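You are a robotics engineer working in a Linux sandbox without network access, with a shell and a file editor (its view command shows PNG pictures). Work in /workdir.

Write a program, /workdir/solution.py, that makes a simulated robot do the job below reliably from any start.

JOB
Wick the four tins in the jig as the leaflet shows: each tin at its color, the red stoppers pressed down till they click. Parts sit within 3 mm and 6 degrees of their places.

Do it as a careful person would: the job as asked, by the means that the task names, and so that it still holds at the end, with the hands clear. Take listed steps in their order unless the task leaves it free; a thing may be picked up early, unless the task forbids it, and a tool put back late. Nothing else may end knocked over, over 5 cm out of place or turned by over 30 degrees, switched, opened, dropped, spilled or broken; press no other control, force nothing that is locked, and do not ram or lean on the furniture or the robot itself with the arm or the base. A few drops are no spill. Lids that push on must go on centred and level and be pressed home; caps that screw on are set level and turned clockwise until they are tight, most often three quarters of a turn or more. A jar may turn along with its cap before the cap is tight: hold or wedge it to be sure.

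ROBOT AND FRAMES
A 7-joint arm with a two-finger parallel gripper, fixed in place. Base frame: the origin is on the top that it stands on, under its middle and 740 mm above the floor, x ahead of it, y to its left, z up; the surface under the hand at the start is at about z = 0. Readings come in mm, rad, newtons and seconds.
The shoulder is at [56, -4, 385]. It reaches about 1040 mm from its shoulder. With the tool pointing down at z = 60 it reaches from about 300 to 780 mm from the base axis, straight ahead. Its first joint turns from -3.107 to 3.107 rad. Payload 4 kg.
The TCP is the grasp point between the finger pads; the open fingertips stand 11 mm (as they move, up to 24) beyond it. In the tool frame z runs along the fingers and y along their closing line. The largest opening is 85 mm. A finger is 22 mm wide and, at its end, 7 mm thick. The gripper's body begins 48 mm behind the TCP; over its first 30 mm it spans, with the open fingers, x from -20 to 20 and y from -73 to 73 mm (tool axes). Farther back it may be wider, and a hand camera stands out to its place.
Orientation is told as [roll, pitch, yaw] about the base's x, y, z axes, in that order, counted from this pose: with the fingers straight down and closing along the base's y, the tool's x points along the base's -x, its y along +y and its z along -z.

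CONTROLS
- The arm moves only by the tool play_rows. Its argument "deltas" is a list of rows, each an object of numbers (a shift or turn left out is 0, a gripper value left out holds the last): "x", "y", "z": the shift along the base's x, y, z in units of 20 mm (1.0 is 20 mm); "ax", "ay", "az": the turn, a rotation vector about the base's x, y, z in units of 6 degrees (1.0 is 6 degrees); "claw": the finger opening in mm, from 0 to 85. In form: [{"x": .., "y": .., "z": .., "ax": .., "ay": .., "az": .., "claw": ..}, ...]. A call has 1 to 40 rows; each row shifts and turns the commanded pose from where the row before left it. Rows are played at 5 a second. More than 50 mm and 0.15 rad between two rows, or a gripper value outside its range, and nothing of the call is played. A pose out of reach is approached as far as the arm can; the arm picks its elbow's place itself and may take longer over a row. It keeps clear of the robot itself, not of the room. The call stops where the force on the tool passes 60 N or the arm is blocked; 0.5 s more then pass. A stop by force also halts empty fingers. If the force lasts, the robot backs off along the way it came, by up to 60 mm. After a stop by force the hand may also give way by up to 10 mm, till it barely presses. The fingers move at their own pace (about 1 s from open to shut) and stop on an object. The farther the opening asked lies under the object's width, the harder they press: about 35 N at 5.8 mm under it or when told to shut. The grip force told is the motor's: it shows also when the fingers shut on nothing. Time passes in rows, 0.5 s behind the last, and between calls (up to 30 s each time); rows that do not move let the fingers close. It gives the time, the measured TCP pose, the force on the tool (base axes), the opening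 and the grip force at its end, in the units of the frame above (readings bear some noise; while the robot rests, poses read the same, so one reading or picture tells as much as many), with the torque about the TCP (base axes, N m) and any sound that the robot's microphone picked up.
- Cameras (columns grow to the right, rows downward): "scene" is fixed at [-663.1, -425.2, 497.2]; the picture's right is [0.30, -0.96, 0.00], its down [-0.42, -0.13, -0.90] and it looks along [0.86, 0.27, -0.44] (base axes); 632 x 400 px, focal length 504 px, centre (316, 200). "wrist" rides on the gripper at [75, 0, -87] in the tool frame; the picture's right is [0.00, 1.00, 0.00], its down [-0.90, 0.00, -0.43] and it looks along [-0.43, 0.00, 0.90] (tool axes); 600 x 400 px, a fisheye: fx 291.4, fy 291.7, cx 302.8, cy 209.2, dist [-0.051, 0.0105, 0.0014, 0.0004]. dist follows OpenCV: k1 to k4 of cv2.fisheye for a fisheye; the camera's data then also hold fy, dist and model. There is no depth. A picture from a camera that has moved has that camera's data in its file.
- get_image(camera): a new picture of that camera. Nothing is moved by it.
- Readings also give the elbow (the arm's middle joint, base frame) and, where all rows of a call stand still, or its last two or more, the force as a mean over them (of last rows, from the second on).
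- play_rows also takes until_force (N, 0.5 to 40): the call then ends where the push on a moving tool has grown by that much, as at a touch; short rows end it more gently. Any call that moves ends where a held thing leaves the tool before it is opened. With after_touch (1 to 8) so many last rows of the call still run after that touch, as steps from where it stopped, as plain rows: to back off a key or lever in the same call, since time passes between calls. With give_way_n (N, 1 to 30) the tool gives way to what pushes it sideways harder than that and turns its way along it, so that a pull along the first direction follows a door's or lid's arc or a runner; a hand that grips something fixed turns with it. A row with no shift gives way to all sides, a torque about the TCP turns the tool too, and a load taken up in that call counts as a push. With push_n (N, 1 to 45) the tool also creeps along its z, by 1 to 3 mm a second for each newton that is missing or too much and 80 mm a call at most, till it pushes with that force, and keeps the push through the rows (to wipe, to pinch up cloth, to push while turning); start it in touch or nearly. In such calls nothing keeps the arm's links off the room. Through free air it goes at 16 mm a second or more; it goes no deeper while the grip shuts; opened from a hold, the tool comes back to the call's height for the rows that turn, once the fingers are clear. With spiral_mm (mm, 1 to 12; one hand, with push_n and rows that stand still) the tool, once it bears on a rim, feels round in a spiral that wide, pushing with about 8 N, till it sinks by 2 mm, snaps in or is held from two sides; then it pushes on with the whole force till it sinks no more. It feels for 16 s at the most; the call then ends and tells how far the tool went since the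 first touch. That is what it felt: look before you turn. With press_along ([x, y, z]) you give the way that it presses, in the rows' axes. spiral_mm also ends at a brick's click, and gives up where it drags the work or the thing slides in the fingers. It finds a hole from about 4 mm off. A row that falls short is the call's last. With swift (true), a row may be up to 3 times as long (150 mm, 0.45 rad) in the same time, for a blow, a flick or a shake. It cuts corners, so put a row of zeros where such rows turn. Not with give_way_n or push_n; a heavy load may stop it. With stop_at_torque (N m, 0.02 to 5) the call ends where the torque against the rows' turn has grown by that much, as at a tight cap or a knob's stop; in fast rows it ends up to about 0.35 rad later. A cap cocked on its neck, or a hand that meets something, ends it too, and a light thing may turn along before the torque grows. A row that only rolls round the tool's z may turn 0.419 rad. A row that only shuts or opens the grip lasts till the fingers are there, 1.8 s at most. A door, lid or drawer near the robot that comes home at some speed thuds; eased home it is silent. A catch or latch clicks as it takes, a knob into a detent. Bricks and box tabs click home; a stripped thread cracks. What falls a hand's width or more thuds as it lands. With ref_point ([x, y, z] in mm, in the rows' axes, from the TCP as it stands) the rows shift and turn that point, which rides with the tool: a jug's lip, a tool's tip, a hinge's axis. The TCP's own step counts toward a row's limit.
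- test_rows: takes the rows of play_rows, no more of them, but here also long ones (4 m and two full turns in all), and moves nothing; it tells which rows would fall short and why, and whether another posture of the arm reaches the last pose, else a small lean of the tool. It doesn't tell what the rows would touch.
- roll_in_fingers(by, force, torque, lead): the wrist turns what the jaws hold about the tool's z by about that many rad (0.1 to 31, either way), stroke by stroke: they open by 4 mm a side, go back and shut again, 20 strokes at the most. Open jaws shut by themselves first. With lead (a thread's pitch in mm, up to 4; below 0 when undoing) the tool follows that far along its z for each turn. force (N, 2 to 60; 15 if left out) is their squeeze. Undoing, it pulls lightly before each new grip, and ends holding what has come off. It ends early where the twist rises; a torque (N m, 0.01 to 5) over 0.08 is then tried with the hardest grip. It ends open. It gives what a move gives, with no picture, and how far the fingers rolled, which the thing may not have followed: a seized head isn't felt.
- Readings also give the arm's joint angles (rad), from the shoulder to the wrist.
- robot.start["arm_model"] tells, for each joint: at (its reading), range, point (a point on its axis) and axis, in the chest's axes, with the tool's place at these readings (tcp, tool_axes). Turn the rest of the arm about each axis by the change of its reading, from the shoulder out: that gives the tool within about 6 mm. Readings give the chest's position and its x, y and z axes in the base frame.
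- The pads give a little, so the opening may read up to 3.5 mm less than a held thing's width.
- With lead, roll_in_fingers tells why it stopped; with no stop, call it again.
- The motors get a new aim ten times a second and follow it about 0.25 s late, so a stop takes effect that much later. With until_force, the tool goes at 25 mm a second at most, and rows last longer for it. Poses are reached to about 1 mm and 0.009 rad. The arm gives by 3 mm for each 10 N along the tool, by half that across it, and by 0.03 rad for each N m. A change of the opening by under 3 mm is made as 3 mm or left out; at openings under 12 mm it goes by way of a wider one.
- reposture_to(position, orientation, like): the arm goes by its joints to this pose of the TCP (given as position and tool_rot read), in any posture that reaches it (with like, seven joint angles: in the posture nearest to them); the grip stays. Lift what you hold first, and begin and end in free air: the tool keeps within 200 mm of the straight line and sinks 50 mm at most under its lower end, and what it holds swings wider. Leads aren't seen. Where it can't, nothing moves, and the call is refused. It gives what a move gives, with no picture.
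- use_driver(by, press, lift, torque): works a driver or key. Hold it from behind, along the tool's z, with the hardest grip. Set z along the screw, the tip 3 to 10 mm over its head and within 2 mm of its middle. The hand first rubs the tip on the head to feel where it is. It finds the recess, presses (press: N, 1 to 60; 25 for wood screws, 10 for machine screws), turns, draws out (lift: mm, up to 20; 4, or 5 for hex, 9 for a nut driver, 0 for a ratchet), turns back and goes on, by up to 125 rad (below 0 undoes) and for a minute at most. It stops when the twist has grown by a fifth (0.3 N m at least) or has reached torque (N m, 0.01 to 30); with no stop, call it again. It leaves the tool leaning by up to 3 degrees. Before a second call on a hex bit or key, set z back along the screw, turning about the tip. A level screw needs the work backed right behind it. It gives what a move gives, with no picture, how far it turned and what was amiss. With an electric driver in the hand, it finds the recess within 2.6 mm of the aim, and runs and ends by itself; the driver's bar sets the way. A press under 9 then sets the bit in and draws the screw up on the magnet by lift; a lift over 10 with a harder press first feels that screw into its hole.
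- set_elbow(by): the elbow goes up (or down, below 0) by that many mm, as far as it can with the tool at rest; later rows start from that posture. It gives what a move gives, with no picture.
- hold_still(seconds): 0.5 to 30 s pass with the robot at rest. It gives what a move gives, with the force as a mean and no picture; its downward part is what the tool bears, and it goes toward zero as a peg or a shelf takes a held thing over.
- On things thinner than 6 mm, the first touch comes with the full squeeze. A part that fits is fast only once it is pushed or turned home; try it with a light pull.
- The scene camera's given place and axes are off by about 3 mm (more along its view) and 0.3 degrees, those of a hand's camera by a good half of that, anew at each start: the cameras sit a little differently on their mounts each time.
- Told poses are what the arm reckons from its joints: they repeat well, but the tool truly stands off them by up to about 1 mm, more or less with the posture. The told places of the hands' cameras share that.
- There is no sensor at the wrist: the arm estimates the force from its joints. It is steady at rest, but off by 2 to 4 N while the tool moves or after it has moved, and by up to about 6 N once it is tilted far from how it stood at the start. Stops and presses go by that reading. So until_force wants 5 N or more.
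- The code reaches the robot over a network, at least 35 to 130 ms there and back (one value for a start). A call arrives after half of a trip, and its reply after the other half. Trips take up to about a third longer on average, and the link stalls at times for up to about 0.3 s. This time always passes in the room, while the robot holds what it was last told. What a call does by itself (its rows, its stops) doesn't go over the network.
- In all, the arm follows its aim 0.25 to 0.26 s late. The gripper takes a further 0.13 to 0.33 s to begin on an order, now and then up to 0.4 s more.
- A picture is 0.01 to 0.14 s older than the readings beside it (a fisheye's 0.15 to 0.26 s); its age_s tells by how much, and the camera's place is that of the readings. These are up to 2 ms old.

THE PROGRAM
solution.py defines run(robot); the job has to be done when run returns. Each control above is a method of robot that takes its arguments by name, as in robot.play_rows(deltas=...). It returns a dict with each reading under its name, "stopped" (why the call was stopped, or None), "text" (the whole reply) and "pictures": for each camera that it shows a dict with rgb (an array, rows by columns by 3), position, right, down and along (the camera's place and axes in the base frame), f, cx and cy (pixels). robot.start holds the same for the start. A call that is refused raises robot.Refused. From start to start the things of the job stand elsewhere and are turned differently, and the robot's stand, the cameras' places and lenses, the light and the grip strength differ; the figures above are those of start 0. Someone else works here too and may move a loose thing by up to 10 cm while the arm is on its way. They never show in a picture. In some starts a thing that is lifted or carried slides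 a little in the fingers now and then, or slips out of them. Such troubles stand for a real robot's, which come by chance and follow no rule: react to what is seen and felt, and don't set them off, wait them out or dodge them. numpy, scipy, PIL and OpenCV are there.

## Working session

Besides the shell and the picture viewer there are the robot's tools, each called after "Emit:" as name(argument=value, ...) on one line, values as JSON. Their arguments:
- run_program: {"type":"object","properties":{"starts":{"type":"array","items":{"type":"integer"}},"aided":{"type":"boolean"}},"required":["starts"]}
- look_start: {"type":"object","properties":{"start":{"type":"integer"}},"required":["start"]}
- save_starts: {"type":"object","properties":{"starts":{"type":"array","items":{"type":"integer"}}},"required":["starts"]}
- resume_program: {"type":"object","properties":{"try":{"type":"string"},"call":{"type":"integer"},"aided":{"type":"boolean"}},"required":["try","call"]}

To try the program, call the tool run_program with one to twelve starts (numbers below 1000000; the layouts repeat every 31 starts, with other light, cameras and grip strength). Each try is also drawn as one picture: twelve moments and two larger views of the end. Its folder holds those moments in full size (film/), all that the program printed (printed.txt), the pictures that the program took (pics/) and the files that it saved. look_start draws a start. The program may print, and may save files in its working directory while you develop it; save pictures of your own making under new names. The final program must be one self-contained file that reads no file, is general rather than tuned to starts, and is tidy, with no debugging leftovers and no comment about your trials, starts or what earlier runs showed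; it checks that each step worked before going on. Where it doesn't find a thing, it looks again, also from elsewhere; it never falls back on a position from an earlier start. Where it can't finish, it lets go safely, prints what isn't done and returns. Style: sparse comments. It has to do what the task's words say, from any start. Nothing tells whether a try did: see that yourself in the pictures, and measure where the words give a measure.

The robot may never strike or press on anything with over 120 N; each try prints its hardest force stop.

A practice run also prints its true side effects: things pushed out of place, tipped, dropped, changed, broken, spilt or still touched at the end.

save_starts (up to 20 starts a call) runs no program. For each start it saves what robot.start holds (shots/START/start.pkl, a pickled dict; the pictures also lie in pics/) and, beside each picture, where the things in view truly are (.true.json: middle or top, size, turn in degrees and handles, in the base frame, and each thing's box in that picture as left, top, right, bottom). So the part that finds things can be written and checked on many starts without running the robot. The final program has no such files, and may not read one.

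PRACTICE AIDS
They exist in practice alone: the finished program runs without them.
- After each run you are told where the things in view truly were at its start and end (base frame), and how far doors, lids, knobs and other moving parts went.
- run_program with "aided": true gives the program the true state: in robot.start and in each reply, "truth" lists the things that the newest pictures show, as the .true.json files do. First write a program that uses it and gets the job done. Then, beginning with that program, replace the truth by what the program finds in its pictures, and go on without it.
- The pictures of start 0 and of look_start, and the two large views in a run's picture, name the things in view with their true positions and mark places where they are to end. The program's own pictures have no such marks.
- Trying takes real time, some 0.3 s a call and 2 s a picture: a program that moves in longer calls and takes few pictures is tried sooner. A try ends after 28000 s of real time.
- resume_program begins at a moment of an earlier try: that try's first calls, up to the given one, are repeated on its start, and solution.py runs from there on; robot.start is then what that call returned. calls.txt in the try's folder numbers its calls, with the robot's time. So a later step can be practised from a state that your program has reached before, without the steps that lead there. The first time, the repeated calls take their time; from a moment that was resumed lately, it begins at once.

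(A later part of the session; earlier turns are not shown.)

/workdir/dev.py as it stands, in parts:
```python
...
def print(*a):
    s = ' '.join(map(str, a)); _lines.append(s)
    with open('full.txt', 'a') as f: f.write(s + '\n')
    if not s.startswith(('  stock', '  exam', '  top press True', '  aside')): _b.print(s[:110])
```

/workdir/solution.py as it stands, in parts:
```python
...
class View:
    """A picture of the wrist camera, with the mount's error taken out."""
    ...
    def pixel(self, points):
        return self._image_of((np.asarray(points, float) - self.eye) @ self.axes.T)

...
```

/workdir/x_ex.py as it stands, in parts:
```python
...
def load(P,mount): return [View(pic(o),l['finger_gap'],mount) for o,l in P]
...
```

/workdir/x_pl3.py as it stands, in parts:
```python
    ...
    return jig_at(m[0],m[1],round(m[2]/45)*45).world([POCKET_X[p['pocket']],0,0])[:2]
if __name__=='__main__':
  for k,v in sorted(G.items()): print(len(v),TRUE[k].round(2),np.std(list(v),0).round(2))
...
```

View /workdir/runs/029_start2002/film.png

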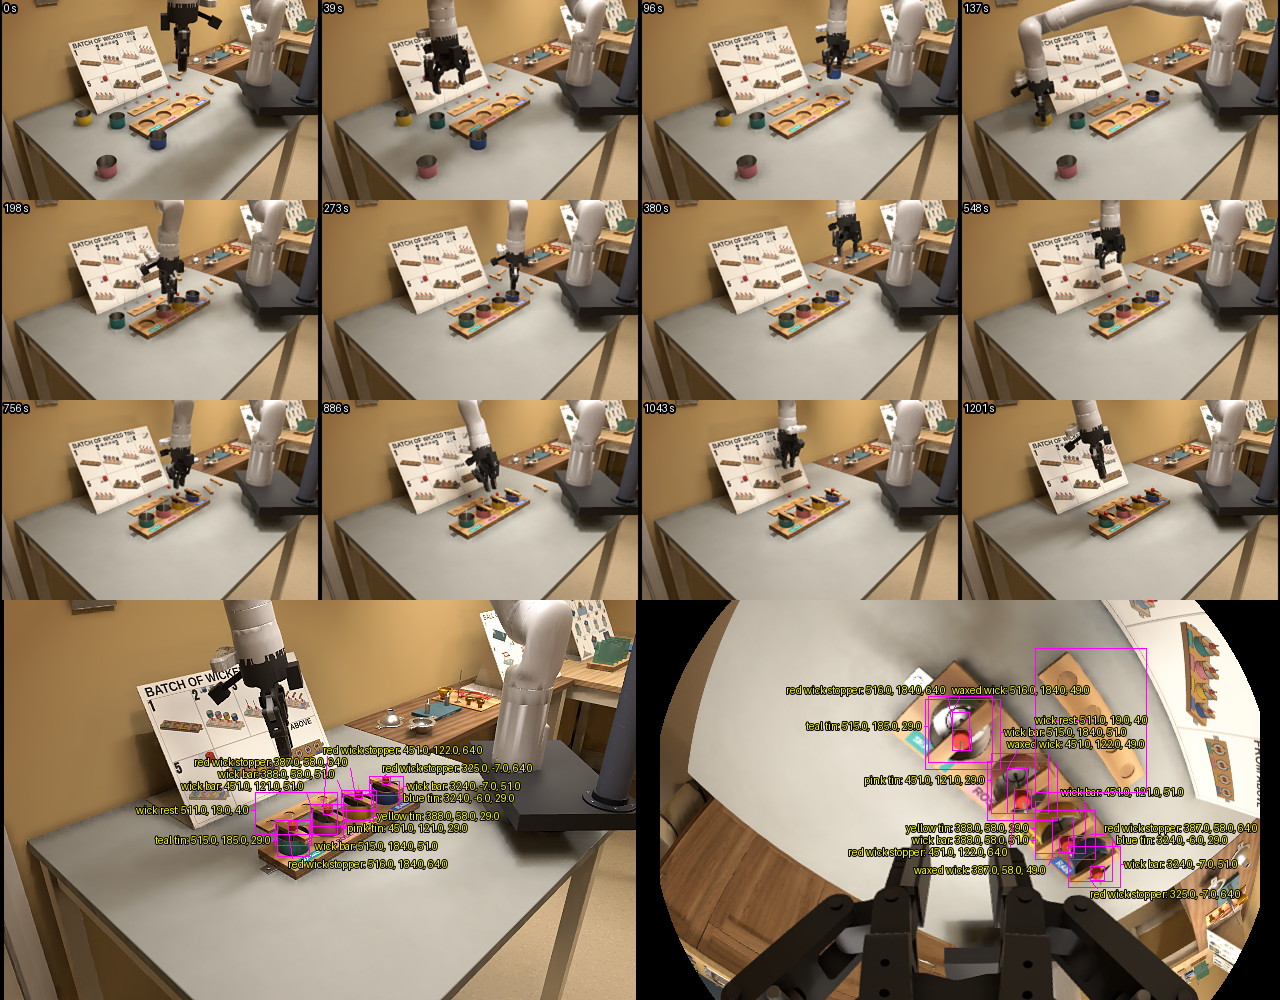

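```bash
cd /workdir && cat > x_end.py <<'EOF'
import json,glob,sys; from lib import *; from PIL import Image
P={2002:(324,-6),6006:(233,225),8008:(283,75),9009:(283,125),10010:(183,-218)}
rows=[]
for s,(x,y) in P.items():
    F=sorted(glob.glob('runs/029_start%d/pics/*_wrist.json'%s),key=lambda f:int(f.split('/')[-1].split('_')[0]))
    row=[]
    for f in [F[k] for k in (-20,-19,-14,-13,-8,-7)]:
        j=json.load(open(f)); j=j.get('camera',j) if isinstance(j.get('camera'),dict) else j
        j['rgb']=np.array(Image.open(f[:-4]+'png').convert('RGB')); v=View(j,30,np.zeros(6))
        c=v.pixel([x,y,66]); r=int(291*38/np.linalg.norm(v.eye-[x,y,66]))
        row.append(cv2.resize(cv2.getRectSubPix(j['rgb'],(2*r,2*r),tuple(map(float,c))),(200,200),interpolation=cv2.INTER_CUBIC))
    rows.append(np.hstack(row))
Image.fromarray(np.vstack(rows)).save('v_end029.png')
EOF
python3 x_end.py; cmp solution.py final_028.py && cmp solution.py runs/029_start2002/solution.py && echo same
```

```text
same
```

View /workdir/v_end029.png

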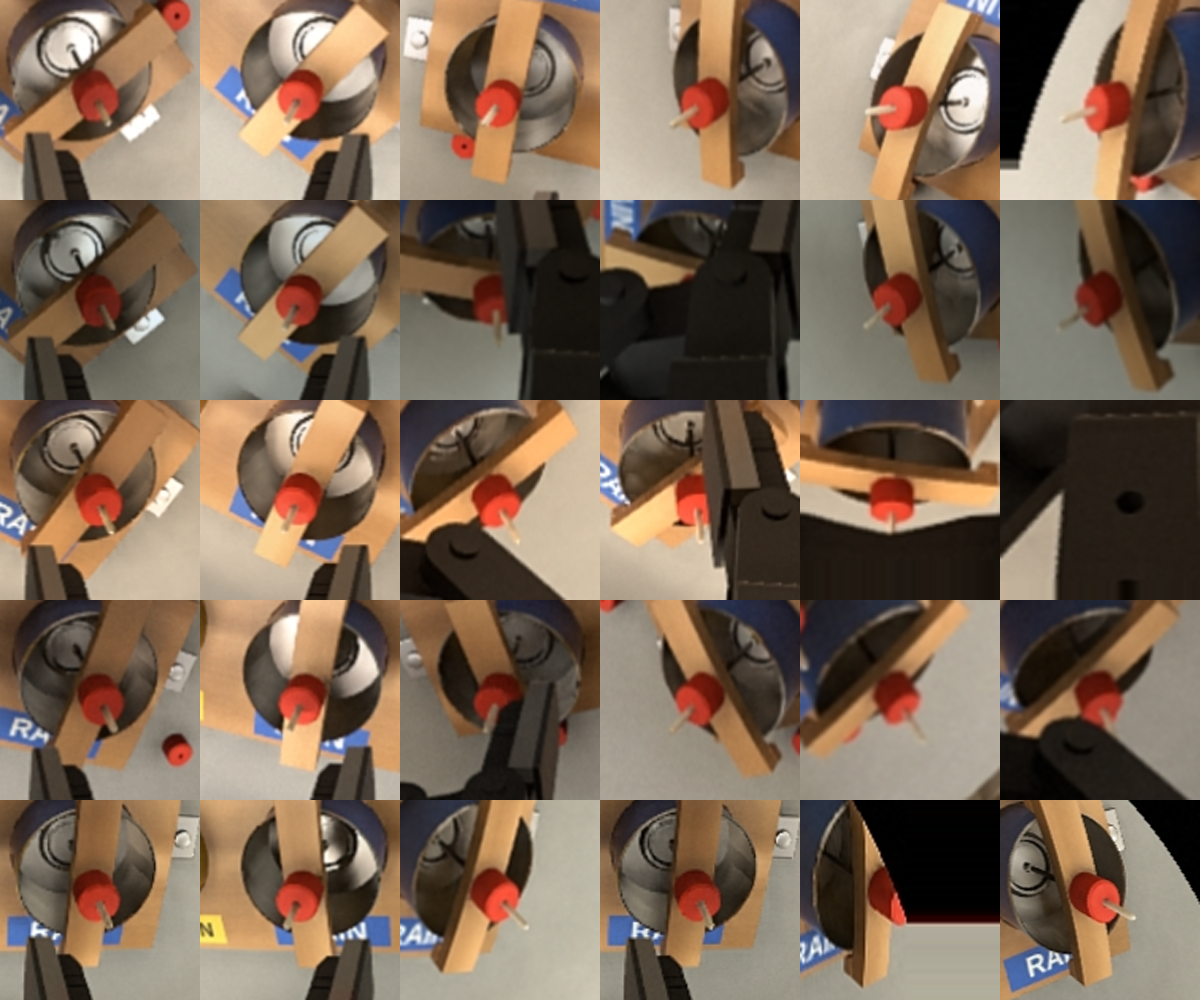

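Emit:
run_program(starts=[11011,12012,13013,14014,15015,16016,17017,18018,19019,20020])

```text
start 11011: the program ran to its end; ended at 797 s after 590 calls; force stops 0; side effects: none; picture: runs/030_start11011/film.png
truly, at the start (base frame, mm): teal tin middle [659.0, 83.0, 21.0], turned -93.0 degrees; waxed wick middle [599.0, -11.0, 37.0], turned 138.0 degrees; wick bar middle [162.0, -18.0, 6.0], turned -47.0 degrees; pink tin middle [498.0, 317.0, 21.0], turned -16.0 degrees; waxed wick middle [595.0, -59.0, 37.0], turned -139.0 degrees; wick bar middle [242.0, -352.0, 6.0], turned 133.0 degrees; yellow tin middle [689.0, 289.0, 21.0], turned 166.0 degrees; waxed wick middle [498.0, 8.0, 37.0], turned 136.0 degrees; wick bar middle [348.0, -360.0, 6.0], turned -175.0 degrees; blue tin middle [472.0, 201.0, 21.0], turned -149.0 degrees; waxed wick middle [459.0, -167.0, 37.0], turned 164.0 degrees; wick bar middle [245.0, -225.0, 6.0], turned -52.0 degrees; red wick stopper middle [375.0, -145.0, 7.0], turned -121.0 degrees; red wick stopper middle [355.0, -195.0, 7.0], turned -170.0 degrees; red wick stopper middle [325.0, -160.0, 7.0], turned 83.0 degrees; red wick stopper middle [263.0, -184.0, 7.0], turned -134.0 degrees
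truly, at the end (base frame, mm): teal tin middle [515.0, 115.0, 29.0], turned -86.0 degrees; waxed wick middle [451.0, 51.0, 49.0], turned 154.0 degrees; wick bar middle [514.0, 114.0, 51.0], turned -45.0 degrees; pink tin middle [451.0, 51.0, 29.0], turned -39.0 degrees; waxed wick middle [515.0, 115.0, 49.0], turned -124.0 degrees; wick bar middle [323.0, -77.0, 51.0], turned 135.0 degrees; yellow tin middle [388.0, -12.0, 29.0], turned 143.0 degrees; waxed wick middle [388.0, -13.0, 49.0], turned 139.0 degrees; wick bar middle [387.0, -13.0, 51.0], turned -45.0 degrees; blue tin middle [324.0, -77.0, 29.0], turned 166.0 degrees; waxed wick middle [323.0, -76.0, 49.0], turned 165.0 degrees; wick bar middle [451.0, 50.0, 51.0], turned -45.0 degrees; red wick stopper middle [323.0, -76.0, 64.0], turned -114.0 degrees; red wick stopper middle [451.0, 51.0, 64.0], turned -126.0 degrees; red wick stopper middle [515.0, 115.0, 64.0], turned 128.0 degrees; red wick stopper middle [388.0, -13.0, 64.0], turned -89.0 degrees
All four tins are wicked.

start 12012: the program ran to its end; ended at 763 s after 581 calls; force stops 0; side effects: none; picture: runs/030_start12012/film.png
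truly, at the start (base frame, mm): teal tin middle [362.0, 519.0, 21.0], turned -104.0 degrees; waxed wick middle [428.0, 454.0, 37.0], turned -76.0 degrees; wick bar middle [171.0, 88.0, 6.0], turned 166.0 degrees; pink tin middle [130.0, 666.0, 21.0], turned 101.0 degrees; waxed wick middle [344.0, 371.0, 37.0], turned 56.0 degrees; wick bar middle [296.0, 28.0, 6.0], turned -162.0 degrees; yellow tin middle [337.0, 638.0, 21.0], turned 32.0 degrees; waxed wick middle [336.0, 321.0, 37.0], turned 165.0 degrees; wick bar middle [333.0, -81.0, 6.0], turned 168.0 degrees; blue tin middle [105.0, 417.0, 21.0], turned -113.0 degrees; waxed wick middle [357.0, 268.0, 37.0], turned 169.0 degrees; wick bar middle [167.0, -32.0, 6.0], turned -102.0 degrees; red wick stopper middle [333.0, 208.0, 7.0], turned -110.0 degrees; red wick stopper middle [361.0, 143.0, 7.0], turned -28.0 degrees; red wick stopper middle [434.0, 122.0, 7.0], turned -75.0 degrees; red wick stopper middle [390.0, 79.0, 7.0], turned 178.0 degrees
truly, at the end (base frame, mm): teal tin middle [283.0, 445.0, 29.0], turned -107.0 degrees; waxed wick middle [284.0, 266.0, 49.0], turned -84.0 degrees; wick bar middle [282.0, 354.0, 51.0], turned 180.0 degrees; pink tin middle [282.0, 354.0, 29.0], turned 49.0 degrees; waxed wick middle [284.0, 176.0, 49.0], turned 32.0 degrees; wick bar middle [284.0, 265.0, 51.0], turned 179.0 degrees; yellow tin middle [283.0, 266.0, 29.0], turned 10.0 degrees; waxed wick middle [284.0, 445.0, 49.0], turned 172.0 degrees; wick bar middle [284.0, 175.0, 51.0], turned 180.0 degrees; blue tin middle [283.0, 176.0, 29.0], turned -165.0 degrees; waxed wick middle [282.0, 354.0, 49.0], turned -176.0 degrees; wick bar middle [283.0, 445.0, 51.0], turned 0.0 degrees; red wick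 stopper middle [284.0, 445.0, 64.0], turned -82.0 degrees; red wick stopper middle [284.0, 266.0, 64.0], turned -6.0 degrees; red wick stopper middle [282.0, 354.0, 64.0], turned -30.0 degrees; red wick stopper middle [284.0, 176.0, 64.0], turned -157.0 degrees
All four tins are wicked.

start 13013: the program ran to its end; ended at 1011 s after 717 calls; force stops 0; side effects: none; picture: runs/030_start13013/film.png
truly, at the start (base frame, mm): teal tin middle [405.0, 541.0, 21.0], turned -57.0 degrees; waxed wick middle [349.0, 470.0, 37.0], turned -173.0 degrees; wick bar middle [363.0, 30.0, 6.0], turned 86.0 degrees; pink tin middle [206.0, 748.0, 21.0], turned -128.0 degrees; waxed wick middle [398.0, 400.0, 41.0], turned -90.0 degrees; wick bar middle [190.0, -46.0, 6.0], turned -152.0 degrees; yellow tin middle [357.0, 656.0, 21.0], turned -120.0 degrees; waxed wick middle [450.0, 330.0, 37.0], turned 90.0 degrees; wick bar middle [429.0, 149.0, 6.0], turned 105.0 degrees; blue tin middle [172.0, 516.0, 21.0], turned 149.0 degrees; waxed wick middle [442.0, 278.0, 37.0], turned 104.0 degrees; wick bar middle [309.0, 71.0, 6.0], turned -102.0 degrees; red wick stopper middle [336.0, 260.0, 7.0], turned -71.0 degrees; red wick stopper middle [255.0, 108.0, 7.0], turned -18.0 degrees; red wick stopper middle [363.0, 214.0, 7.0], turned -108.0 degrees; red wick stopper middle [383.0, 127.0, 7.0], turned 176.0 degrees
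truly, at the end (base frame, mm): teal tin middle [283.0, 496.0, 29.0], turned -70.0 degrees; wick bar middle [284.0, 316.0, 51.0], turned -180.0 degrees; pink tin middle [283.0, 406.0, 29.0], turned -160.0 degrees; waxed wick middle [283.0, 406.0, 49.0], turned -83.0 degrees; wick bar middle [284.0, 497.0, 51.0], turned -177.0 degrees; yellow tin middle [283.0, 315.0, 29.0], turned -131.0 degrees; waxed wick middle [284.0, 497.0, 51.0], turned 107.0 degrees; wick bar middle [283.0, 406.0, 51.0], turned 180.0 degrees; blue tin middle [282.0, 225.0, 29.0], turned 119.0 degrees; wick bar middle [283.0, 226.0, 51.0], turned 0.0 degrees; red wick stopper middle [283.0, 495.0, 66.0], turned -46.0 degrees; red wick stopper middle [283.0, 406.0, 64.0], turned 10.0 degrees; red wick stopper middle [283.0, 316.0, 64.0], turned -91.0 degrees; red wick stopper middle [283.0, 226.0, 64.0], turned -157.0 degrees; wick rest middle [398.0, 375.0, 4.0], turned -90.0 degrees; leaflet middle [587.0, 360.0, 133.0], turned -90.0 degrees
Looking again: the tin does not go into its seat.
All four tins are wicked.

start 14014: the program ran to its end; ended at 1097 s after 771 calls; force stops 0; side effects: none; picture: runs/030_start14014/film.png
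truly, at the start (base frame, mm): teal tin middle [415.0, 548.0, 21.0], turned -85.0 degrees; waxed wick middle [343.0, 446.0, 37.0], turned -134.0 degrees; wick bar middle [181.0, -32.0, 6.0], turned 53.0 degrees; pink tin middle [130.0, 655.0, 21.0], turned -19.0 degrees; waxed wick middle [401.0, 385.0, 41.0], turned -86.0 degrees; wick bar middle [546.0, 4.0, 6.0], turned 75.0 degrees; yellow tin middle [326.0, 566.0, 21.0], turned 160.0 degrees; waxed wick middle [409.0, 230.0, 37.0], turned 9.0 degrees; wick bar middle [558.0, -82.0, 6.0], turned 174.0 degrees; blue tin middle [153.0, 522.0, 21.0], turned 149.0 degrees; waxed wick middle [360.0, 222.0, 37.0], turned -119.0 degrees; wick bar middle [247.0, 70.0, 6.0], turned 153.0 degrees; red wick stopper middle [378.0, 170.0, 7.0], turned 13.0 degrees; red wick stopper middle [412.0, 90.0, 7.0], turned -102.0 degrees; red wick stopper middle [336.0, 305.0, 7.0], turned 64.0 degrees; red wick stopper middle [348.0, 94.0, 7.0], turned 160.0 degrees
truly, at the end (base frame, mm): teal tin middle [283.0, 446.0, 29.0], turned -85.0 degrees; waxed wick middle [284.0, 445.0, 49.0], turned -127.0 degrees; wick bar middle [284.0, 355.0, 51.0], turned 0.0 degrees; pink tin middle [283.0, 356.0, 29.0], turned -45.0 degrees; waxed wick middle [284.0, 355.0, 49.0], turned -71.0 degrees; wick bar middle [282.0, 176.0, 51.0], turned 180.0 degrees; yellow tin middle [283.0, 265.0, 29.0], turned 139.0 degrees; waxed wick middle [284.0, 266.0, 49.0], turned 22.0 degrees; wick bar middle [283.0, 446.0, 51.0], turned 179.0 degrees; blue tin middle [283.0, 175.0, 29.0], turned 112.0 degrees; waxed wick middle [283.0, 176.0, 49.0], turned -110.0 degrees; wick bar middle [284.0, 266.0, 51.0], turned 180.0 degrees; red wick stopper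 middle [284.0, 266.0, 64.0], turned 21.0 degrees; red wick stopper middle [283.0, 176.0, 64.0], turned -67.0 degrees; red wick stopper middle [284.0, 445.0, 64.0], turned 82.0 degrees; red wick stopper middle [284.0, 355.0, 64.0], turned -162.0 degrees
Looking again: the tin is no longer where it was.
All four tins are wicked.

start 15015: the program ran to its end; ended at 874 s after 660 calls; force stops 0; side effects: none; picture: runs/030_start15015/film.png
truly, at the start (base frame, mm): teal tin middle [330.0, 424.0, 21.0], turned -86.0 degrees; waxed wick middle [409.0, 466.0, 37.0], turned -78.0 degrees; wick bar middle [470.0, -71.0, 6.0], turned 137.0 degrees; pink tin middle [171.0, 637.0, 21.0], turned 159.0 degrees; waxed wick middle [407.0, 267.0, 37.0], turned 111.0 degrees; wick bar middle [306.0, 18.0, 6.0], turned -146.0 degrees; yellow tin middle [370.0, 532.0, 21.0], turned -162.0 degrees; waxed wick middle [286.0, 260.0, 37.0], turned 41.0 degrees; wick bar middle [278.0, -127.0, 6.0], turned -157.0 degrees; blue tin middle [79.0, 494.0, 21.0], turned -128.0 degrees; waxed wick middle [316.0, 208.0, 37.0], turned -81.0 degrees; wick bar middle [150.0, -15.0, 6.0], turned 106.0 degrees; red wick stopper middle [341.0, 91.0, 7.0], turned -59.0 degrees; red wick stopper middle [215.0, 15.0, 7.0], turned -164.0 degrees; red wick stopper middle [401.0, 112.0, 7.0], turned -90.0 degrees; red wick stopper middle [393.0, 48.0, 7.0], turned 174.0 degrees
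truly, at the end (base frame, mm): teal tin middle [232.0, 395.0, 29.0], turned -71.0 degrees; wick bar middle [233.0, 215.0, 51.0], turned 180.0 degrees; pink tin middle [233.0, 306.0, 29.0], turned 152.0 degrees; wick bar middle [234.0, 126.0, 51.0], turned -179.0 degrees; yellow tin middle [232.0, 215.0, 29.0], turned -175.0 degrees; waxed wick middle [232.0, 396.0, 49.0], turned 64.0 degrees; wick bar middle [232.0, 305.0, 51.0], turned 0.0 degrees; blue tin middle [233.0, 126.0, 29.0], turned -159.0 degrees; waxed wick middle [232.0, 305.0, 49.0], turned -56.0 degrees; wick bar middle [232.0, 396.0, 51.0], turned 180.0 degrees; red wick stopper middle [233.0, 125.0, 65.0], turned 36.0 degrees; red wick stopper middle [232.0, 396.0, 64.0], turned -83.0 degrees; red wick stopper middle [232.0, 305.0, 64.0], turned -68.0 degrees; red wick stopper middle [232.0, 215.0, 64.0], turned -127.0 degrees; wick rest middle [348.0, 275.0, 4.0], turned -90.0 degrees; leaflet middle [537.0, 260.0, 133.0], turned -90.0 degrees
All four tins are wicked.

start 16016: the program ran to its end; ended at 1184 s after 854 calls; force stops 0; side effects: none; picture: runs/030_start16016/film.png
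truly, at the start (base frame, mm): teal tin middle [422.0, 390.0, 21.0], turned -78.0 degrees; waxed wick middle [357.0, 383.0, 37.0], turned -118.0 degrees; wick bar middle [172.0, 68.0, 6.0], turned -173.0 degrees; pink tin middle [128.0, 553.0, 21.0], turned -70.0 degrees; waxed wick middle [337.0, 241.0, 37.0], turned -57.0 degrees; yellow tin middle [392.0, 523.0, 21.0], turned -26.0 degrees; waxed wick middle [459.0, 188.0, 37.0], turned -13.0 degrees; wick bar middle [320.0, -104.0, 6.0], turned 109.0 degrees; blue tin middle [241.0, 469.0, 21.0], turned -162.0 degrees; waxed wick middle [426.0, 108.0, 37.0], turned -164.0 degrees; wick bar middle [455.0, -110.0, 6.0], turned 121.0 degrees; red wick stopper middle [326.0, 5.0, 7.0], turned 111.0 degrees; red wick stopper middle [391.0, 73.0, 7.0], turned -107.0 degrees; red wick stopper middle [414.0, -3.0, 7.0], turned 77.0 degrees
truly, at the end (base frame, mm): teal tin middle [283.0, 346.0, 29.0], turned -64.0 degrees; wick bar middle [283.0, 345.0, 51.0], turned 180.0 degrees; pink tin middle [283.0, 255.0, 29.0], turned -122.0 degrees; waxed wick middle [284.0, 256.0, 49.0], turned -58.0 degrees; wick bar middle [284.0, 255.0, 51.0], turned 180.0 degrees; yellow tin middle [283.0, 166.0, 29.0], turned -37.0 degrees; waxed wick middle [284.0, 346.0, 49.0], turned 31.0 degrees; wick bar middle [283.0, 165.0, 51.0], turned 180.0 degrees; blue tin middle [283.0, 75.0, 29.0], turned 145.0 degrees; wick bar middle [283.0, 75.0, 51.0], turned 180.0 degrees; red wick stopper middle [284.0, 256.0, 64.0], turned -100.0 degrees; red wick stopper middle [282.0, 165.0, 64.0], turned 142.0 degrees; red wick stopper middle [283.0, 75.0, 64.0], turned -106.0 degrees; red wick stopper middle [284.0, 346.0, 64.0], turned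 124.0 degrees; wick rest middle [400.0, 221.0, 4.0], turned -89.0 degrees; leaflet middle [587.0, 210.0, 133.0], turned -90.0 degrees
Looking again: the arm stopped (stopped in row 5: the held thing left the tool; the commanded pose is now the measured one).
Looking again: the stopper is no longer where it was.
Looking again: the arm stopped (stopped in row 1: the held thing left the tool; the commanded pose is now the measured one).
All four tins are wicked.

start 17017: the program ran to its end; ended at 911 s after 654 calls; force stops 0; side effects: none; picture: runs/030_start17017/film.png
truly, at the start (base frame, mm): teal tin middle [360.0, 546.0, 21.0], turned 133.0 degrees; waxed wick middle [433.0, 519.0, 37.0], turned 145.0 degrees; wick bar middle [152.0, 330.0, 6.0], turned -85.0 degrees; pink tin middle [226.0, 731.0, 21.0], turned -61.0 degrees; waxed wick middle [351.0, 381.0, 37.0], turned 89.0 degrees; wick bar middle [183.0, 211.0, 6.0], turned -173.0 degrees; yellow tin middle [352.0, 655.0, 21.0], turned 85.0 degrees; waxed wick middle [454.0, 296.0, 37.0], turned -97.0 degrees; wick bar middle [319.0, 25.0, 6.0], turned 113.0 degrees; blue tin middle [134.0, 563.0, 21.0], turned -162.0 degrees; waxed wick middle [401.0, 247.0, 37.0], turned 0.0 degrees; wick bar middle [511.0, 33.0, 6.0], turned -57.0 degrees; red wick stopper middle [347.0, 286.0, 7.0], turned -134.0 degrees; red wick stopper middle [233.0, 148.0, 7.0], turned 129.0 degrees; red wick stopper middle [379.0, 159.0, 7.0], turned 164.0 degrees; red wick stopper middle [438.0, 219.0, 7.0], turned 95.0 degrees
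truly, at the end (base frame, mm): teal tin middle [283.0, 496.0, 29.0], turned 133.0 degrees; waxed wick middle [283.0, 495.0, 49.0], turned 152.0 degrees; wick bar middle [282.0, 226.0, 51.0], turned 180.0 degrees; pink tin middle [283.0, 406.0, 29.0], turned -91.0 degrees; wick bar middle [283.0, 496.0, 51.0], turned 180.0 degrees; yellow tin middle [283.0, 315.0, 29.0], turned 77.0 degrees; wick bar middle [284.0, 407.0, 51.0], turned 179.0 degrees; blue tin middle [283.0, 225.0, 29.0], turned 167.0 degrees; waxed wick middle [284.0, 407.0, 49.0], turned 22.0 degrees; wick bar middle [284.0, 316.0, 51.0], turned 0.0 degrees; red wick stopper middle [284.0, 407.0, 64.0], turned -118.0 degrees; red wick stopper middle [283.0, 495.0, 64.0], turned 121.0 degrees; red wick stopper middle [283.0, 226.0, 64.0], turned 179.0 degrees; red wick stopper middle [283.0, 316.0, 64.0], turned 117.0 degrees; wick rest middle [398.0, 375.0, 4.0], turned -90.0 degrees; leaflet middle [587.0, 360.0, 133.0], turned -90.0 degrees
Looking again: the tin is no longer where it was.
All four tins are wicked.

start 18018: the program ran to its end; ended at 813 s after 591 calls; force stops 0; side effects: none; picture: runs/030_start18018/film.png
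truly, at the start (base frame, mm): teal tin middle [368.0, 462.0, 21.0], turned 10.0 degrees; waxed wick middle [350.0, 563.0, 37.0], turned -68.0 degrees; wick bar middle [487.0, -57.0, 6.0], turned 99.0 degrees; pink tin middle [240.0, 704.0, 21.0], turned -10.0 degrees; waxed wick middle [453.0, 337.0, 37.0], turned -149.0 degrees; wick bar middle [305.0, 39.0, 6.0], turned -59.0 degrees; yellow tin middle [340.0, 656.0, 21.0], turned -83.0 degrees; waxed wick middle [357.0, 335.0, 37.0], turned 176.0 degrees; wick bar middle [410.0, -23.0, 6.0], turned 160.0 degrees; blue tin middle [191.0, 591.0, 21.0], turned -38.0 degrees; waxed wick middle [347.0, 263.0, 37.0], turned -172.0 degrees; wick bar middle [193.0, -58.0, 6.0], turned -10.0 degrees; red wick stopper middle [350.0, 172.0, 7.0], turned -30.0 degrees; red wick stopper middle [450.0, 82.0, 7.0], turned -66.0 degrees; red wick stopper middle [370.0, 99.0, 7.0], turned -86.0 degrees; red wick stopper middle [429.0, 151.0, 7.0], turned -104.0 degrees
truly, at the end (base frame, mm): teal tin middle [283.0, 445.0, 29.0], turned 25.0 degrees; waxed wick middle [283.0, 265.0, 49.0], turned -86.0 degrees; wick bar middle [284.0, 265.0, 51.0], turned 180.0 degrees; pink tin middle [283.0, 355.0, 29.0], turned -40.0 degrees; waxed wick middle [284.0, 355.0, 49.0], turned -129.0 degrees; wick bar middle [283.0, 355.0, 51.0], turned -1.0 degrees; yellow tin middle [282.0, 265.0, 29.0], turned -106.0 degrees; waxed wick middle [284.0, 444.0, 49.0], turned -167.0 degrees; wick bar middle [284.0, 175.0, 51.0], turned -180.0 degrees; blue tin middle [283.0, 176.0, 29.0], turned -83.0 degrees; waxed wick middle [283.0, 175.0, 49.0], turned -174.0 degrees; wick bar middle [284.0, 445.0, 51.0], turned 0.0 degrees; red wick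 stopper middle [284.0, 444.0, 64.0], turned 5.0 degrees; red wick stopper middle [284.0, 355.0, 64.0], turned -24.0 degrees; red wick stopper middle [283.0, 175.0, 64.0], turned -83.0 degrees; red wick stopper middle [283.0, 265.0, 64.0], turned -83.0 degrees
All four tins are wicked.

start 19019: the program ran to its end; ended at 873 s after 621 calls; force stops 0; side effects: none; picture: runs/030_start19019/film.png
truly, at the start (base frame, mm): teal tin middle [481.0, 490.0, 21.0], turned -113.0 degrees; waxed wick middle [335.0, 483.0, 37.0], turned 4.0 degrees; wick bar middle [233.0, -108.0, 6.0], turned -134.0 degrees; pink tin middle [292.0, 585.0, 21.0], turned -85.0 degrees; waxed wick middle [342.0, 299.0, 37.0], turned 57.0 degrees; wick bar middle [472.0, -99.0, 6.0], turned 117.0 degrees; yellow tin middle [507.0, 582.0, 21.0], turned -95.0 degrees; waxed wick middle [360.0, 247.0, 37.0], turned 136.0 degrees; wick bar middle [246.0, -4.0, 6.0], turned -43.0 degrees; blue tin middle [137.0, 385.0, 21.0], turned 160.0 degrees; waxed wick middle [354.0, 186.0, 37.0], turned -23.0 degrees; wick bar middle [342.0, -118.0, 6.0], turned -13.0 degrees; red wick stopper middle [387.0, 128.0, 7.0], turned 72.0 degrees; red wick stopper middle [201.0, 119.0, 7.0], turned -25.0 degrees; red wick stopper middle [377.0, 57.0, 7.0], turned -122.0 degrees; red wick stopper middle [333.0, 95.0, 7.0], turned -156.0 degrees
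truly, at the end (base frame, mm): teal tin middle [282.0, 395.0, 29.0], turned -98.0 degrees; wick bar middle [282.0, 396.0, 51.0], turned 0.0 degrees; pink tin middle [283.0, 306.0, 29.0], turned -108.0 degrees; waxed wick middle [283.0, 395.0, 49.0], turned 78.0 degrees; wick bar middle [283.0, 215.0, 51.0], turned 180.0 degrees; yellow tin middle [283.0, 215.0, 29.0], turned -102.0 degrees; waxed wick middle [283.0, 215.0, 49.0], turned 146.0 degrees; wick bar middle [283.0, 305.0, 51.0], turned 0.0 degrees; blue tin middle [283.0, 126.0, 29.0], turned 115.0 degrees; waxed wick middle [284.0, 305.0, 49.0], turned -8.0 degrees; wick bar middle [283.0, 125.0, 51.0], turned 0.0 degrees; red wick stopper middle [283.0, 215.0, 64.0], turned 95.0 degrees; red wick stopper middle [283.0, 395.0, 64.0], turned 38.0 degrees; red wick stopper middle [283.0, 126.0, 64.0], turned -98.0 degrees; red wick stopper middle [284.0, 305.0, 64.0], turned -112.0 degrees; wick rest middle [398.0, 275.0, 4.0], turned -90.0 degrees
All four tins are wicked.

start 20020: the program ran to its end; ended at 771 s after 572 calls; force stops 0; side effects: none; picture: runs/030_start20020/film.png
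truly, at the start (base frame, mm): teal tin middle [359.0, 445.0, 21.0], turned -69.0 degrees; waxed wick middle [286.0, 329.0, 37.0], turned 97.0 degrees; wick bar middle [299.0, 97.0, 6.0], turned -92.0 degrees; pink tin middle [108.0, 583.0, 21.0], turned 143.0 degrees; waxed wick middle [356.0, 142.0, 37.0], turned 48.0 degrees; wick bar middle [330.0, -9.0, 6.0], turned 1.0 degrees; yellow tin middle [324.0, 552.0, 21.0], turned -20.0 degrees; waxed wick middle [313.0, 259.0, 37.0], turned 70.0 degrees; wick bar middle [352.0, -98.0, 6.0], turned 19.0 degrees; blue tin middle [223.0, 537.0, 21.0], turned 179.0 degrees; waxed wick middle [409.0, 291.0, 37.0], turned 163.0 degrees; wick bar middle [247.0, -30.0, 6.0], turned 90.0 degrees; red wick stopper middle [411.0, 157.0, 7.0], turned -100.0 degrees; red wick stopper middle [294.0, 163.0, 7.0], turned -108.0 degrees; red wick stopper middle [385.0, 62.0, 7.0], turned -114.0 degrees; red wick stopper middle [420.0, 12.0, 7.0], turned 139.0 degrees
truly, at the end (base frame, mm): teal tin middle [233.0, 396.0, 29.0], turned -63.0 degrees; waxed wick middle [233.0, 304.0, 49.0], turned 101.0 degrees; wick bar middle [234.0, 395.0, 51.0], turned 0.0 degrees; pink tin middle [233.0, 305.0, 29.0], turned 120.0 degrees; waxed wick middle [234.0, 395.0, 49.0], turned 87.0 degrees; wick bar middle [234.0, 125.0, 51.0], turned 0.0 degrees; yellow tin middle [233.0, 215.0, 29.0], turned -27.0 degrees; wick bar middle [234.0, 215.0, 51.0], turned 0.0 degrees; blue tin middle [234.0, 125.0, 29.0], turned 134.0 degrees; waxed wick middle [233.0, 215.0, 49.0], turned 170.0 degrees; wick bar middle [234.0, 304.0, 51.0], turned 180.0 degrees; red wick stopper middle [233.0, 304.0, 64.0], turned -72.0 degrees; red wick stopper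 middle [234.0, 395.0, 64.0], turned -67.0 degrees; red wick stopper middle [234.0, 125.0, 64.0], turned 157.0 degrees; red wick stopper middle [233.0, 215.0, 64.0], turned -176.0 degrees; wick rest middle [348.0, 275.0, 4.0], turned -90.0 degrees
All four tins are wicked.
```

```bash
cd /workdir && cat > x_end.py <<'EOF'
import json,glob,sys; from lib import *; from PIL import Image
def files(run): return sorted(glob.glob('runs/%s/pics/*_wrist.json'%run),key=lambda f:int(f.split('/')[-1].split('_')[0]))
def view(f,gap=30):
    j=json.load(open(f)); j['rgb']=np.array(Image.open(f[:-4]+'png').convert('RGB')); return View(j,gap,np.zeros(6))
def strip(run,x,y,ks,size=200):
    F=files(run); row=[]
    for k in ks:
        v=view(F[k]); c=v.pixel([x,y,58]); r=int(291*42/np.linalg.norm(v.eye-[x,y,58]))
        im=cv2.resize(cv2.getRectSubPix(v.rgb.astype(np.uint8),(2*r,2*r),tuple(map(float,c))),(size,size),interpolation=cv2.INTER_CUBIC)
        cv2.putText(im,F[k].split('/')[-1].split('_')[0],(2,14),0,.5,(0,255,0),1); row.append(im)
    return np.hstack(row)
if __name__=='__main__':
    Image.fromarray(np.vstack([strip(*a) for a in eval(sys.argv[2])])).save(sys.argv[1])
EOF
python3 x_end.py v_end030.png "[('030_start13013',283,495,(-26,-25,-3,-2,-1),250),('030_start15015',233,125,(-44,-43,-21,-20,-19),250)]"; tail -42 runs/030_start13013/calls.txt | tr '\n' ';'
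```

```text
676 969.8 s play_rows;677 971.6 s play_rows;678 973.0 s play_rows;679 974.0 s play_rows;680 975.0 s play_rows;681 976.1 s hold_still;682 976.2 s get_image;683 977.4 s play_rows;684 978.6 s hold_still;685 978.7 s get_image;686 979.8 s play_rows;687 981.0 s play_rows;688 983.3 s reposture_to;689 984.3 s play_rows;690 985.3 s play_rows;691 986.4 s hold_still;692 986.5 s get_image;693 987.9 s play_rows;694 989.0 s hold_still;695 989.1 s get_image;696 990.1 s play_rows;697 991.1 s play_rows;698 993.5 s play_rows;699 994.6 s hold_still;700 994.7 s get_image;701 996.1 s play_rows;702 996.9 s play_rows;703 998.0 s hold_still;704 998.1 s get_image;705 999.0 s play_rows;706 1000.2 s play_rows;707 1001.5 s play_rows;708 1002.5 s play_rows;709 1003.5 s play_rows;710 1004.5 s hold_still;711 1004.7 s get_image;712 1006.1 s play_rows;713 1007.2 s hold_still;714 1007.3 s get_image;715 1008.3 s play_rows;716 1009.4 s play_rows;717 1010.6 s play_rows;
```

View /workdir/v_end030.png

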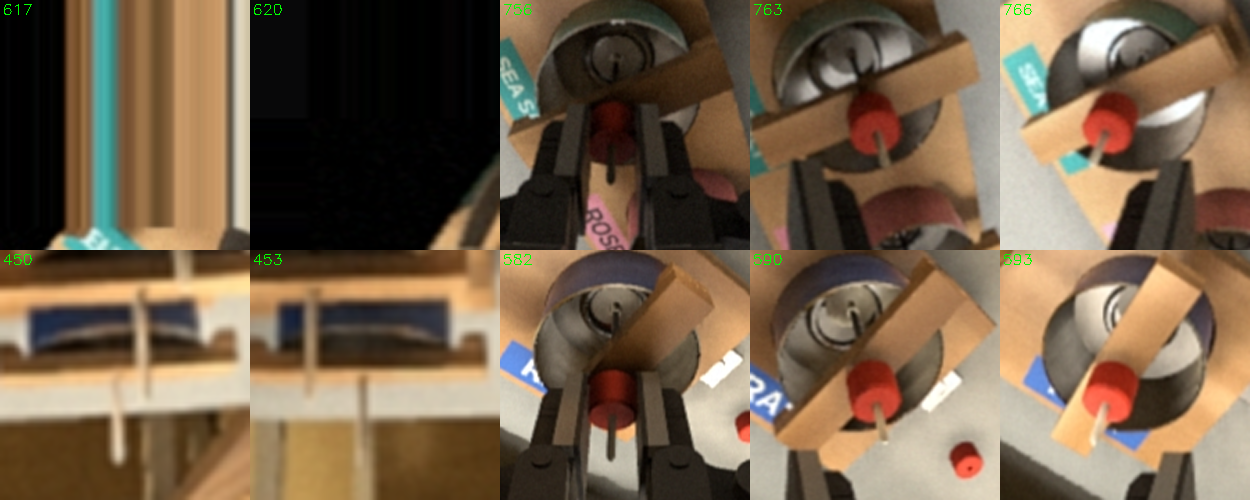

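```bash
cd /workdir && cat > probe.py <<'EOF'
def run(robot):
    r = robot.get_image(camera="wrist")
    for t in r["truth"]:
        if t["name"].split()[-1] in ("wick", "stopper", "bar", "tin") and (t["tilt"] or round(t["centre"][2]) not in (29, 49, 51, 64, 7)): print(t["name"], t["centre"], t["yaw"], "tilt", t["tilt"])
    print(len(r["truth"]))
EOF
cp probe.py solution.py; grep -n get_image runs/030_start15015/calls.txt | tail -21 | head -3
```

```text
535:535 715.9 s get_image
542:542 722.2 s get_image
545:545 724.8 s get_image
```

Emit:
resume_program(try="030_start13013", call=711, aided=true)

```text
start 13013: the program ran to its end; ended at 1005 s after 1 calls; force stops 0; side effects: none; picture: runs/031_start13013/film.png
truly, at the start (base frame, mm): teal tin middle [405.0, 541.0, 21.0], turned -57.0 degrees; waxed wick middle [349.0, 470.0, 37.0], turned -173.0 degrees; wick bar middle [363.0, 30.0, 6.0], turned 86.0 degrees; pink tin middle [206.0, 748.0, 21.0], turned -128.0 degrees; waxed wick middle [398.0, 400.0, 41.0], turned -90.0 degrees; wick bar middle [190.0, -46.0, 6.0], turned -152.0 degrees; yellow tin middle [357.0, 656.0, 21.0], turned -120.0 degrees; waxed wick middle [450.0, 330.0, 37.0], turned 90.0 degrees; wick bar middle [429.0, 149.0, 6.0], turned 105.0 degrees; blue tin middle [172.0, 516.0, 21.0], turned 149.0 degrees; waxed wick middle [442.0, 278.0, 37.0], turned 104.0 degrees; wick bar middle [309.0, 71.0, 6.0], turned -102.0 degrees; red wick stopper middle [336.0, 260.0, 7.0], turned -71.0 degrees; red wick stopper middle [255.0, 108.0, 7.0], turned -18.0 degrees; red wick stopper middle [363.0, 214.0, 7.0], turned -108.0 degrees; red wick stopper middle [383.0, 127.0, 7.0], turned 176.0 degrees
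truly, at the end (base frame, mm): teal tin middle [283.0, 496.0, 29.0], turned -70.0 degrees; wick bar middle [284.0, 316.0, 51.0], turned -180.0 degrees; pink tin middle [283.0, 406.0, 29.0], turned -160.0 degrees; waxed wick middle [283.0, 406.0, 49.0], turned -83.0 degrees; wick bar middle [284.0, 497.0, 51.0], turned -177.0 degrees; yellow tin middle [283.0, 315.0, 29.0], turned -131.0 degrees; waxed wick middle [284.0, 497.0, 51.0], turned 107.0 degrees; wick bar middle [283.0, 406.0, 51.0], turned 180.0 degrees; blue tin middle [282.0, 225.0, 29.0], turned 119.0 degrees; waxed wick middle [283.0, 226.0, 49.0], turned 112.0 degrees; wick bar middle [283.0, 226.0, 51.0], turned 0.0 degrees; red wick stopper middle [283.0, 495.0, 66.0], turned -46.0 degrees; red wick stopper middle [283.0, 406.0, 64.0], turned 10.0 degrees; red wick stopper middle [283.0, 226.0, 64.0], turned -157.0 degrees; wick rest middle [398.0, 375.0, 4.0], turned -90.0 degrees; leaflet middle [587.0, 360.0, 133.0], turned -90.0 degrees
waxed wick [284.0, 497.0, 51.0] 107.0 tilt 8
red wick stopper [283.0, 495.0, 66.0] -46.0 tilt 8
16
```

```bash
cd /workdir && sed -n 655,682p runs/030_start13013/calls.txt | tr '\n' ';'; cat build.py; python3 build.py
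```

```text
655 938.4 s hold_still;656 938.5 s get_image;657 939.5 s play_rows;658 942.5 s play_rows;659 943.3 s play_rows;660 947.9 s play_rows;661 949.0 s hold_still;662 949.1 s get_image;663 950.5 s play_rows;664 952.9 s play_rows;665 956.1 s reposture_to;666 957.4 s play_rows;667 958.5 s hold_still;668 958.6 s get_image;669 959.4 s play_rows;670 963.6 s play_rows;671 964.8 s play_rows;672 965.8 s play_rows;673 966.8 s play_rows;674 967.8 s play_rows;675 968.8 s play_rows;676 969.8 s play_rows;677 971.6 s play_rows;678 973.0 s play_rows;679 974.0 s play_rows;680 975.0 s play_rows;681 976.1 s hold_still;682 976.2 s get_image;import glob,sys,re
src=''.join(open(f).read() for f in sorted(glob.glob('src/*.py')))
open('lib.py','w').write(src)
if sys.argv[1:]==['final']:
    open('solution.py','w').write(''.join(l for l in src.splitlines(True) if not l.rstrip().endswith('#DBG')).rstrip()+'\n')
elif sys.argv[1:]!=['lib']:
    open('solution.py','w').write(src+''.join(open(f).read() for f in sys.argv[1:])+open('dev.py').read())
```

Emit:
run_program(starts=[13013,15015], aided=true)

```text
start 13013: the program ran to its end; ended at 830 s after 607 calls; force stops 0; side effects: none; picture: runs/032_start13013/film.png
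truly, at the start (base frame, mm): teal tin middle [405.0, 541.0, 21.0], turned -57.0 degrees; waxed wick middle [349.0, 470.0, 37.0], turned -173.0 degrees; wick bar middle [363.0, 30.0, 6.0], turned 86.0 degrees; pink tin middle [206.0, 748.0, 21.0], turned -128.0 degrees; waxed wick middle [398.0, 400.0, 41.0], turned -90.0 degrees; wick bar middle [190.0, -46.0, 6.0], turned -152.0 degrees; yellow tin middle [357.0, 656.0, 21.0], turned -120.0 degrees; waxed wick middle [450.0, 330.0, 37.0], turned 90.0 degrees; wick bar middle [429.0, 149.0, 6.0], turned 105.0 degrees; blue tin middle [172.0, 516.0, 21.0], turned 149.0 degrees; waxed wick middle [442.0, 278.0, 37.0], turned 104.0 degrees; wick bar middle [309.0, 71.0, 6.0], turned -102.0 degrees; red wick stopper middle [336.0, 260.0, 7.0], turned -71.0 degrees; red wick stopper middle [255.0, 108.0, 7.0], turned -18.0 degrees; red wick stopper middle [363.0, 214.0, 7.0], turned -108.0 degrees; red wick stopper middle [383.0, 127.0, 7.0], turned 176.0 degrees
truly, at the end (base frame, mm): teal tin middle [284.0, 495.0, 29.0], turned -71.0 degrees; waxed wick middle [284.0, 316.0, 49.0], turned -173.0 degrees; wick bar middle [284.0, 316.0, 51.0], turned -180.0 degrees; pink tin middle [283.0, 405.0, 29.0], turned -123.0 degrees; waxed wick middle [283.0, 406.0, 49.0], turned -83.0 degrees; wick bar middle [284.0, 497.0, 51.0], turned -178.0 degrees; yellow tin middle [283.0, 316.0, 29.0], turned -129.0 degrees; waxed wick middle [284.0, 496.0, 49.0], turned 113.0 degrees; wick bar middle [283.0, 406.0, 51.0], turned -180.0 degrees; blue tin middle [283.0, 226.0, 29.0], turned 111.0 degrees; waxed wick middle [284.0, 226.0, 49.0], turned 112.0 degrees; wick bar middle [284.0, 226.0, 51.0], turned 0.0 degrees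; red wick stopper middle [284.0, 496.0, 64.0], turned -38.0 degrees; red wick stopper middle [283.0, 406.0, 64.0], turned 11.0 degrees; red wick stopper middle [284.0, 316.0, 64.0], turned -93.0 degrees; red wick stopper middle [284.0, 226.0, 64.0], turned -159.0 degrees
  tin dz 5.8 [0. 0.] tilt -4
  tin dz 5.4 [0. 0.] tilt -4
  tin dz 6.5 [0. 0.] tilt -11
  tin dz 6.3 [0. 0.] tilt -11
  tin dz 5.7 [1.2 0. ] tilt -11
  tin dz 9.2 [0.  1.2] tilt -11
  tin dz 9.3 [-1.2  0. ] tilt -11
  tin dz 8.9 [-0.  -1.2] tilt -11
  over stopper d2.4 s0.38
All four tins are wicked.

start 15015: the program ran to its end; ended at 749 s after 565 calls; force stops 0; side effects: none; picture: runs/032_start15015/film.png
truly, at the start (base frame, mm): teal tin middle [330.0, 424.0, 21.0], turned -86.0 degrees; waxed wick middle [409.0, 466.0, 37.0], turned -78.0 degrees; wick bar middle [470.0, -71.0, 6.0], turned 137.0 degrees; pink tin middle [171.0, 637.0, 21.0], turned 159.0 degrees; waxed wick middle [407.0, 267.0, 37.0], turned 111.0 degrees; wick bar middle [306.0, 18.0, 6.0], turned -146.0 degrees; yellow tin middle [370.0, 532.0, 21.0], turned -162.0 degrees; waxed wick middle [286.0, 260.0, 37.0], turned 41.0 degrees; wick bar middle [278.0, -127.0, 6.0], turned -157.0 degrees; blue tin middle [79.0, 494.0, 21.0], turned -128.0 degrees; waxed wick middle [316.0, 208.0, 37.0], turned -81.0 degrees; wick bar middle [150.0, -15.0, 6.0], turned 106.0 degrees; red wick stopper middle [341.0, 91.0, 7.0], turned -59.0 degrees; red wick stopper middle [215.0, 15.0, 7.0], turned -164.0 degrees; red wick stopper middle [401.0, 112.0, 7.0], turned -90.0 degrees; red wick stopper middle [393.0, 48.0, 7.0], turned 174.0 degrees
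truly, at the end (base frame, mm): teal tin middle [233.0, 396.0, 29.0], turned -71.0 degrees; wick bar middle [233.0, 215.0, 51.0], turned 180.0 degrees; pink tin middle [233.0, 306.0, 29.0], turned 153.0 degrees; waxed wick middle [233.0, 215.0, 49.0], turned 118.0 degrees; wick bar middle [233.0, 126.0, 51.0], turned -180.0 degrees; yellow tin middle [233.0, 216.0, 29.0], turned -176.0 degrees; waxed wick middle [232.0, 396.0, 49.0], turned 66.0 degrees; wick bar middle [232.0, 306.0, 51.0], turned 0.0 degrees; blue tin middle [233.0, 125.0, 29.0], turned -172.0 degrees; waxed wick middle [233.0, 306.0, 49.0], turned -55.0 degrees; wick bar middle [232.0, 396.0, 51.0], turned -180.0 degrees; red wick stopper middle [234.0, 127.0, 64.0], turned -22.0 degrees; red wick stopper middle [232.0, 396.0, 64.0], turned -99.0 degrees; red wick stopper middle [233.0, 306.0, 64.0], turned -60.0 degrees; red wick stopper middle [233.0, 215.0, 64.0], turned -142.0 degrees; wick rest middle [348.0, 275.0, 4.0], turned -90.0 degrees
  tin dz 5.4 [0. 0.] tilt 10
  tin dz 5.0 [0. 0.] tilt 10
  wick dz -3.5 [0. 0.] tilt 0
  at bar d2.5 s0.52
  way [6]
All four tins are wicked.
```

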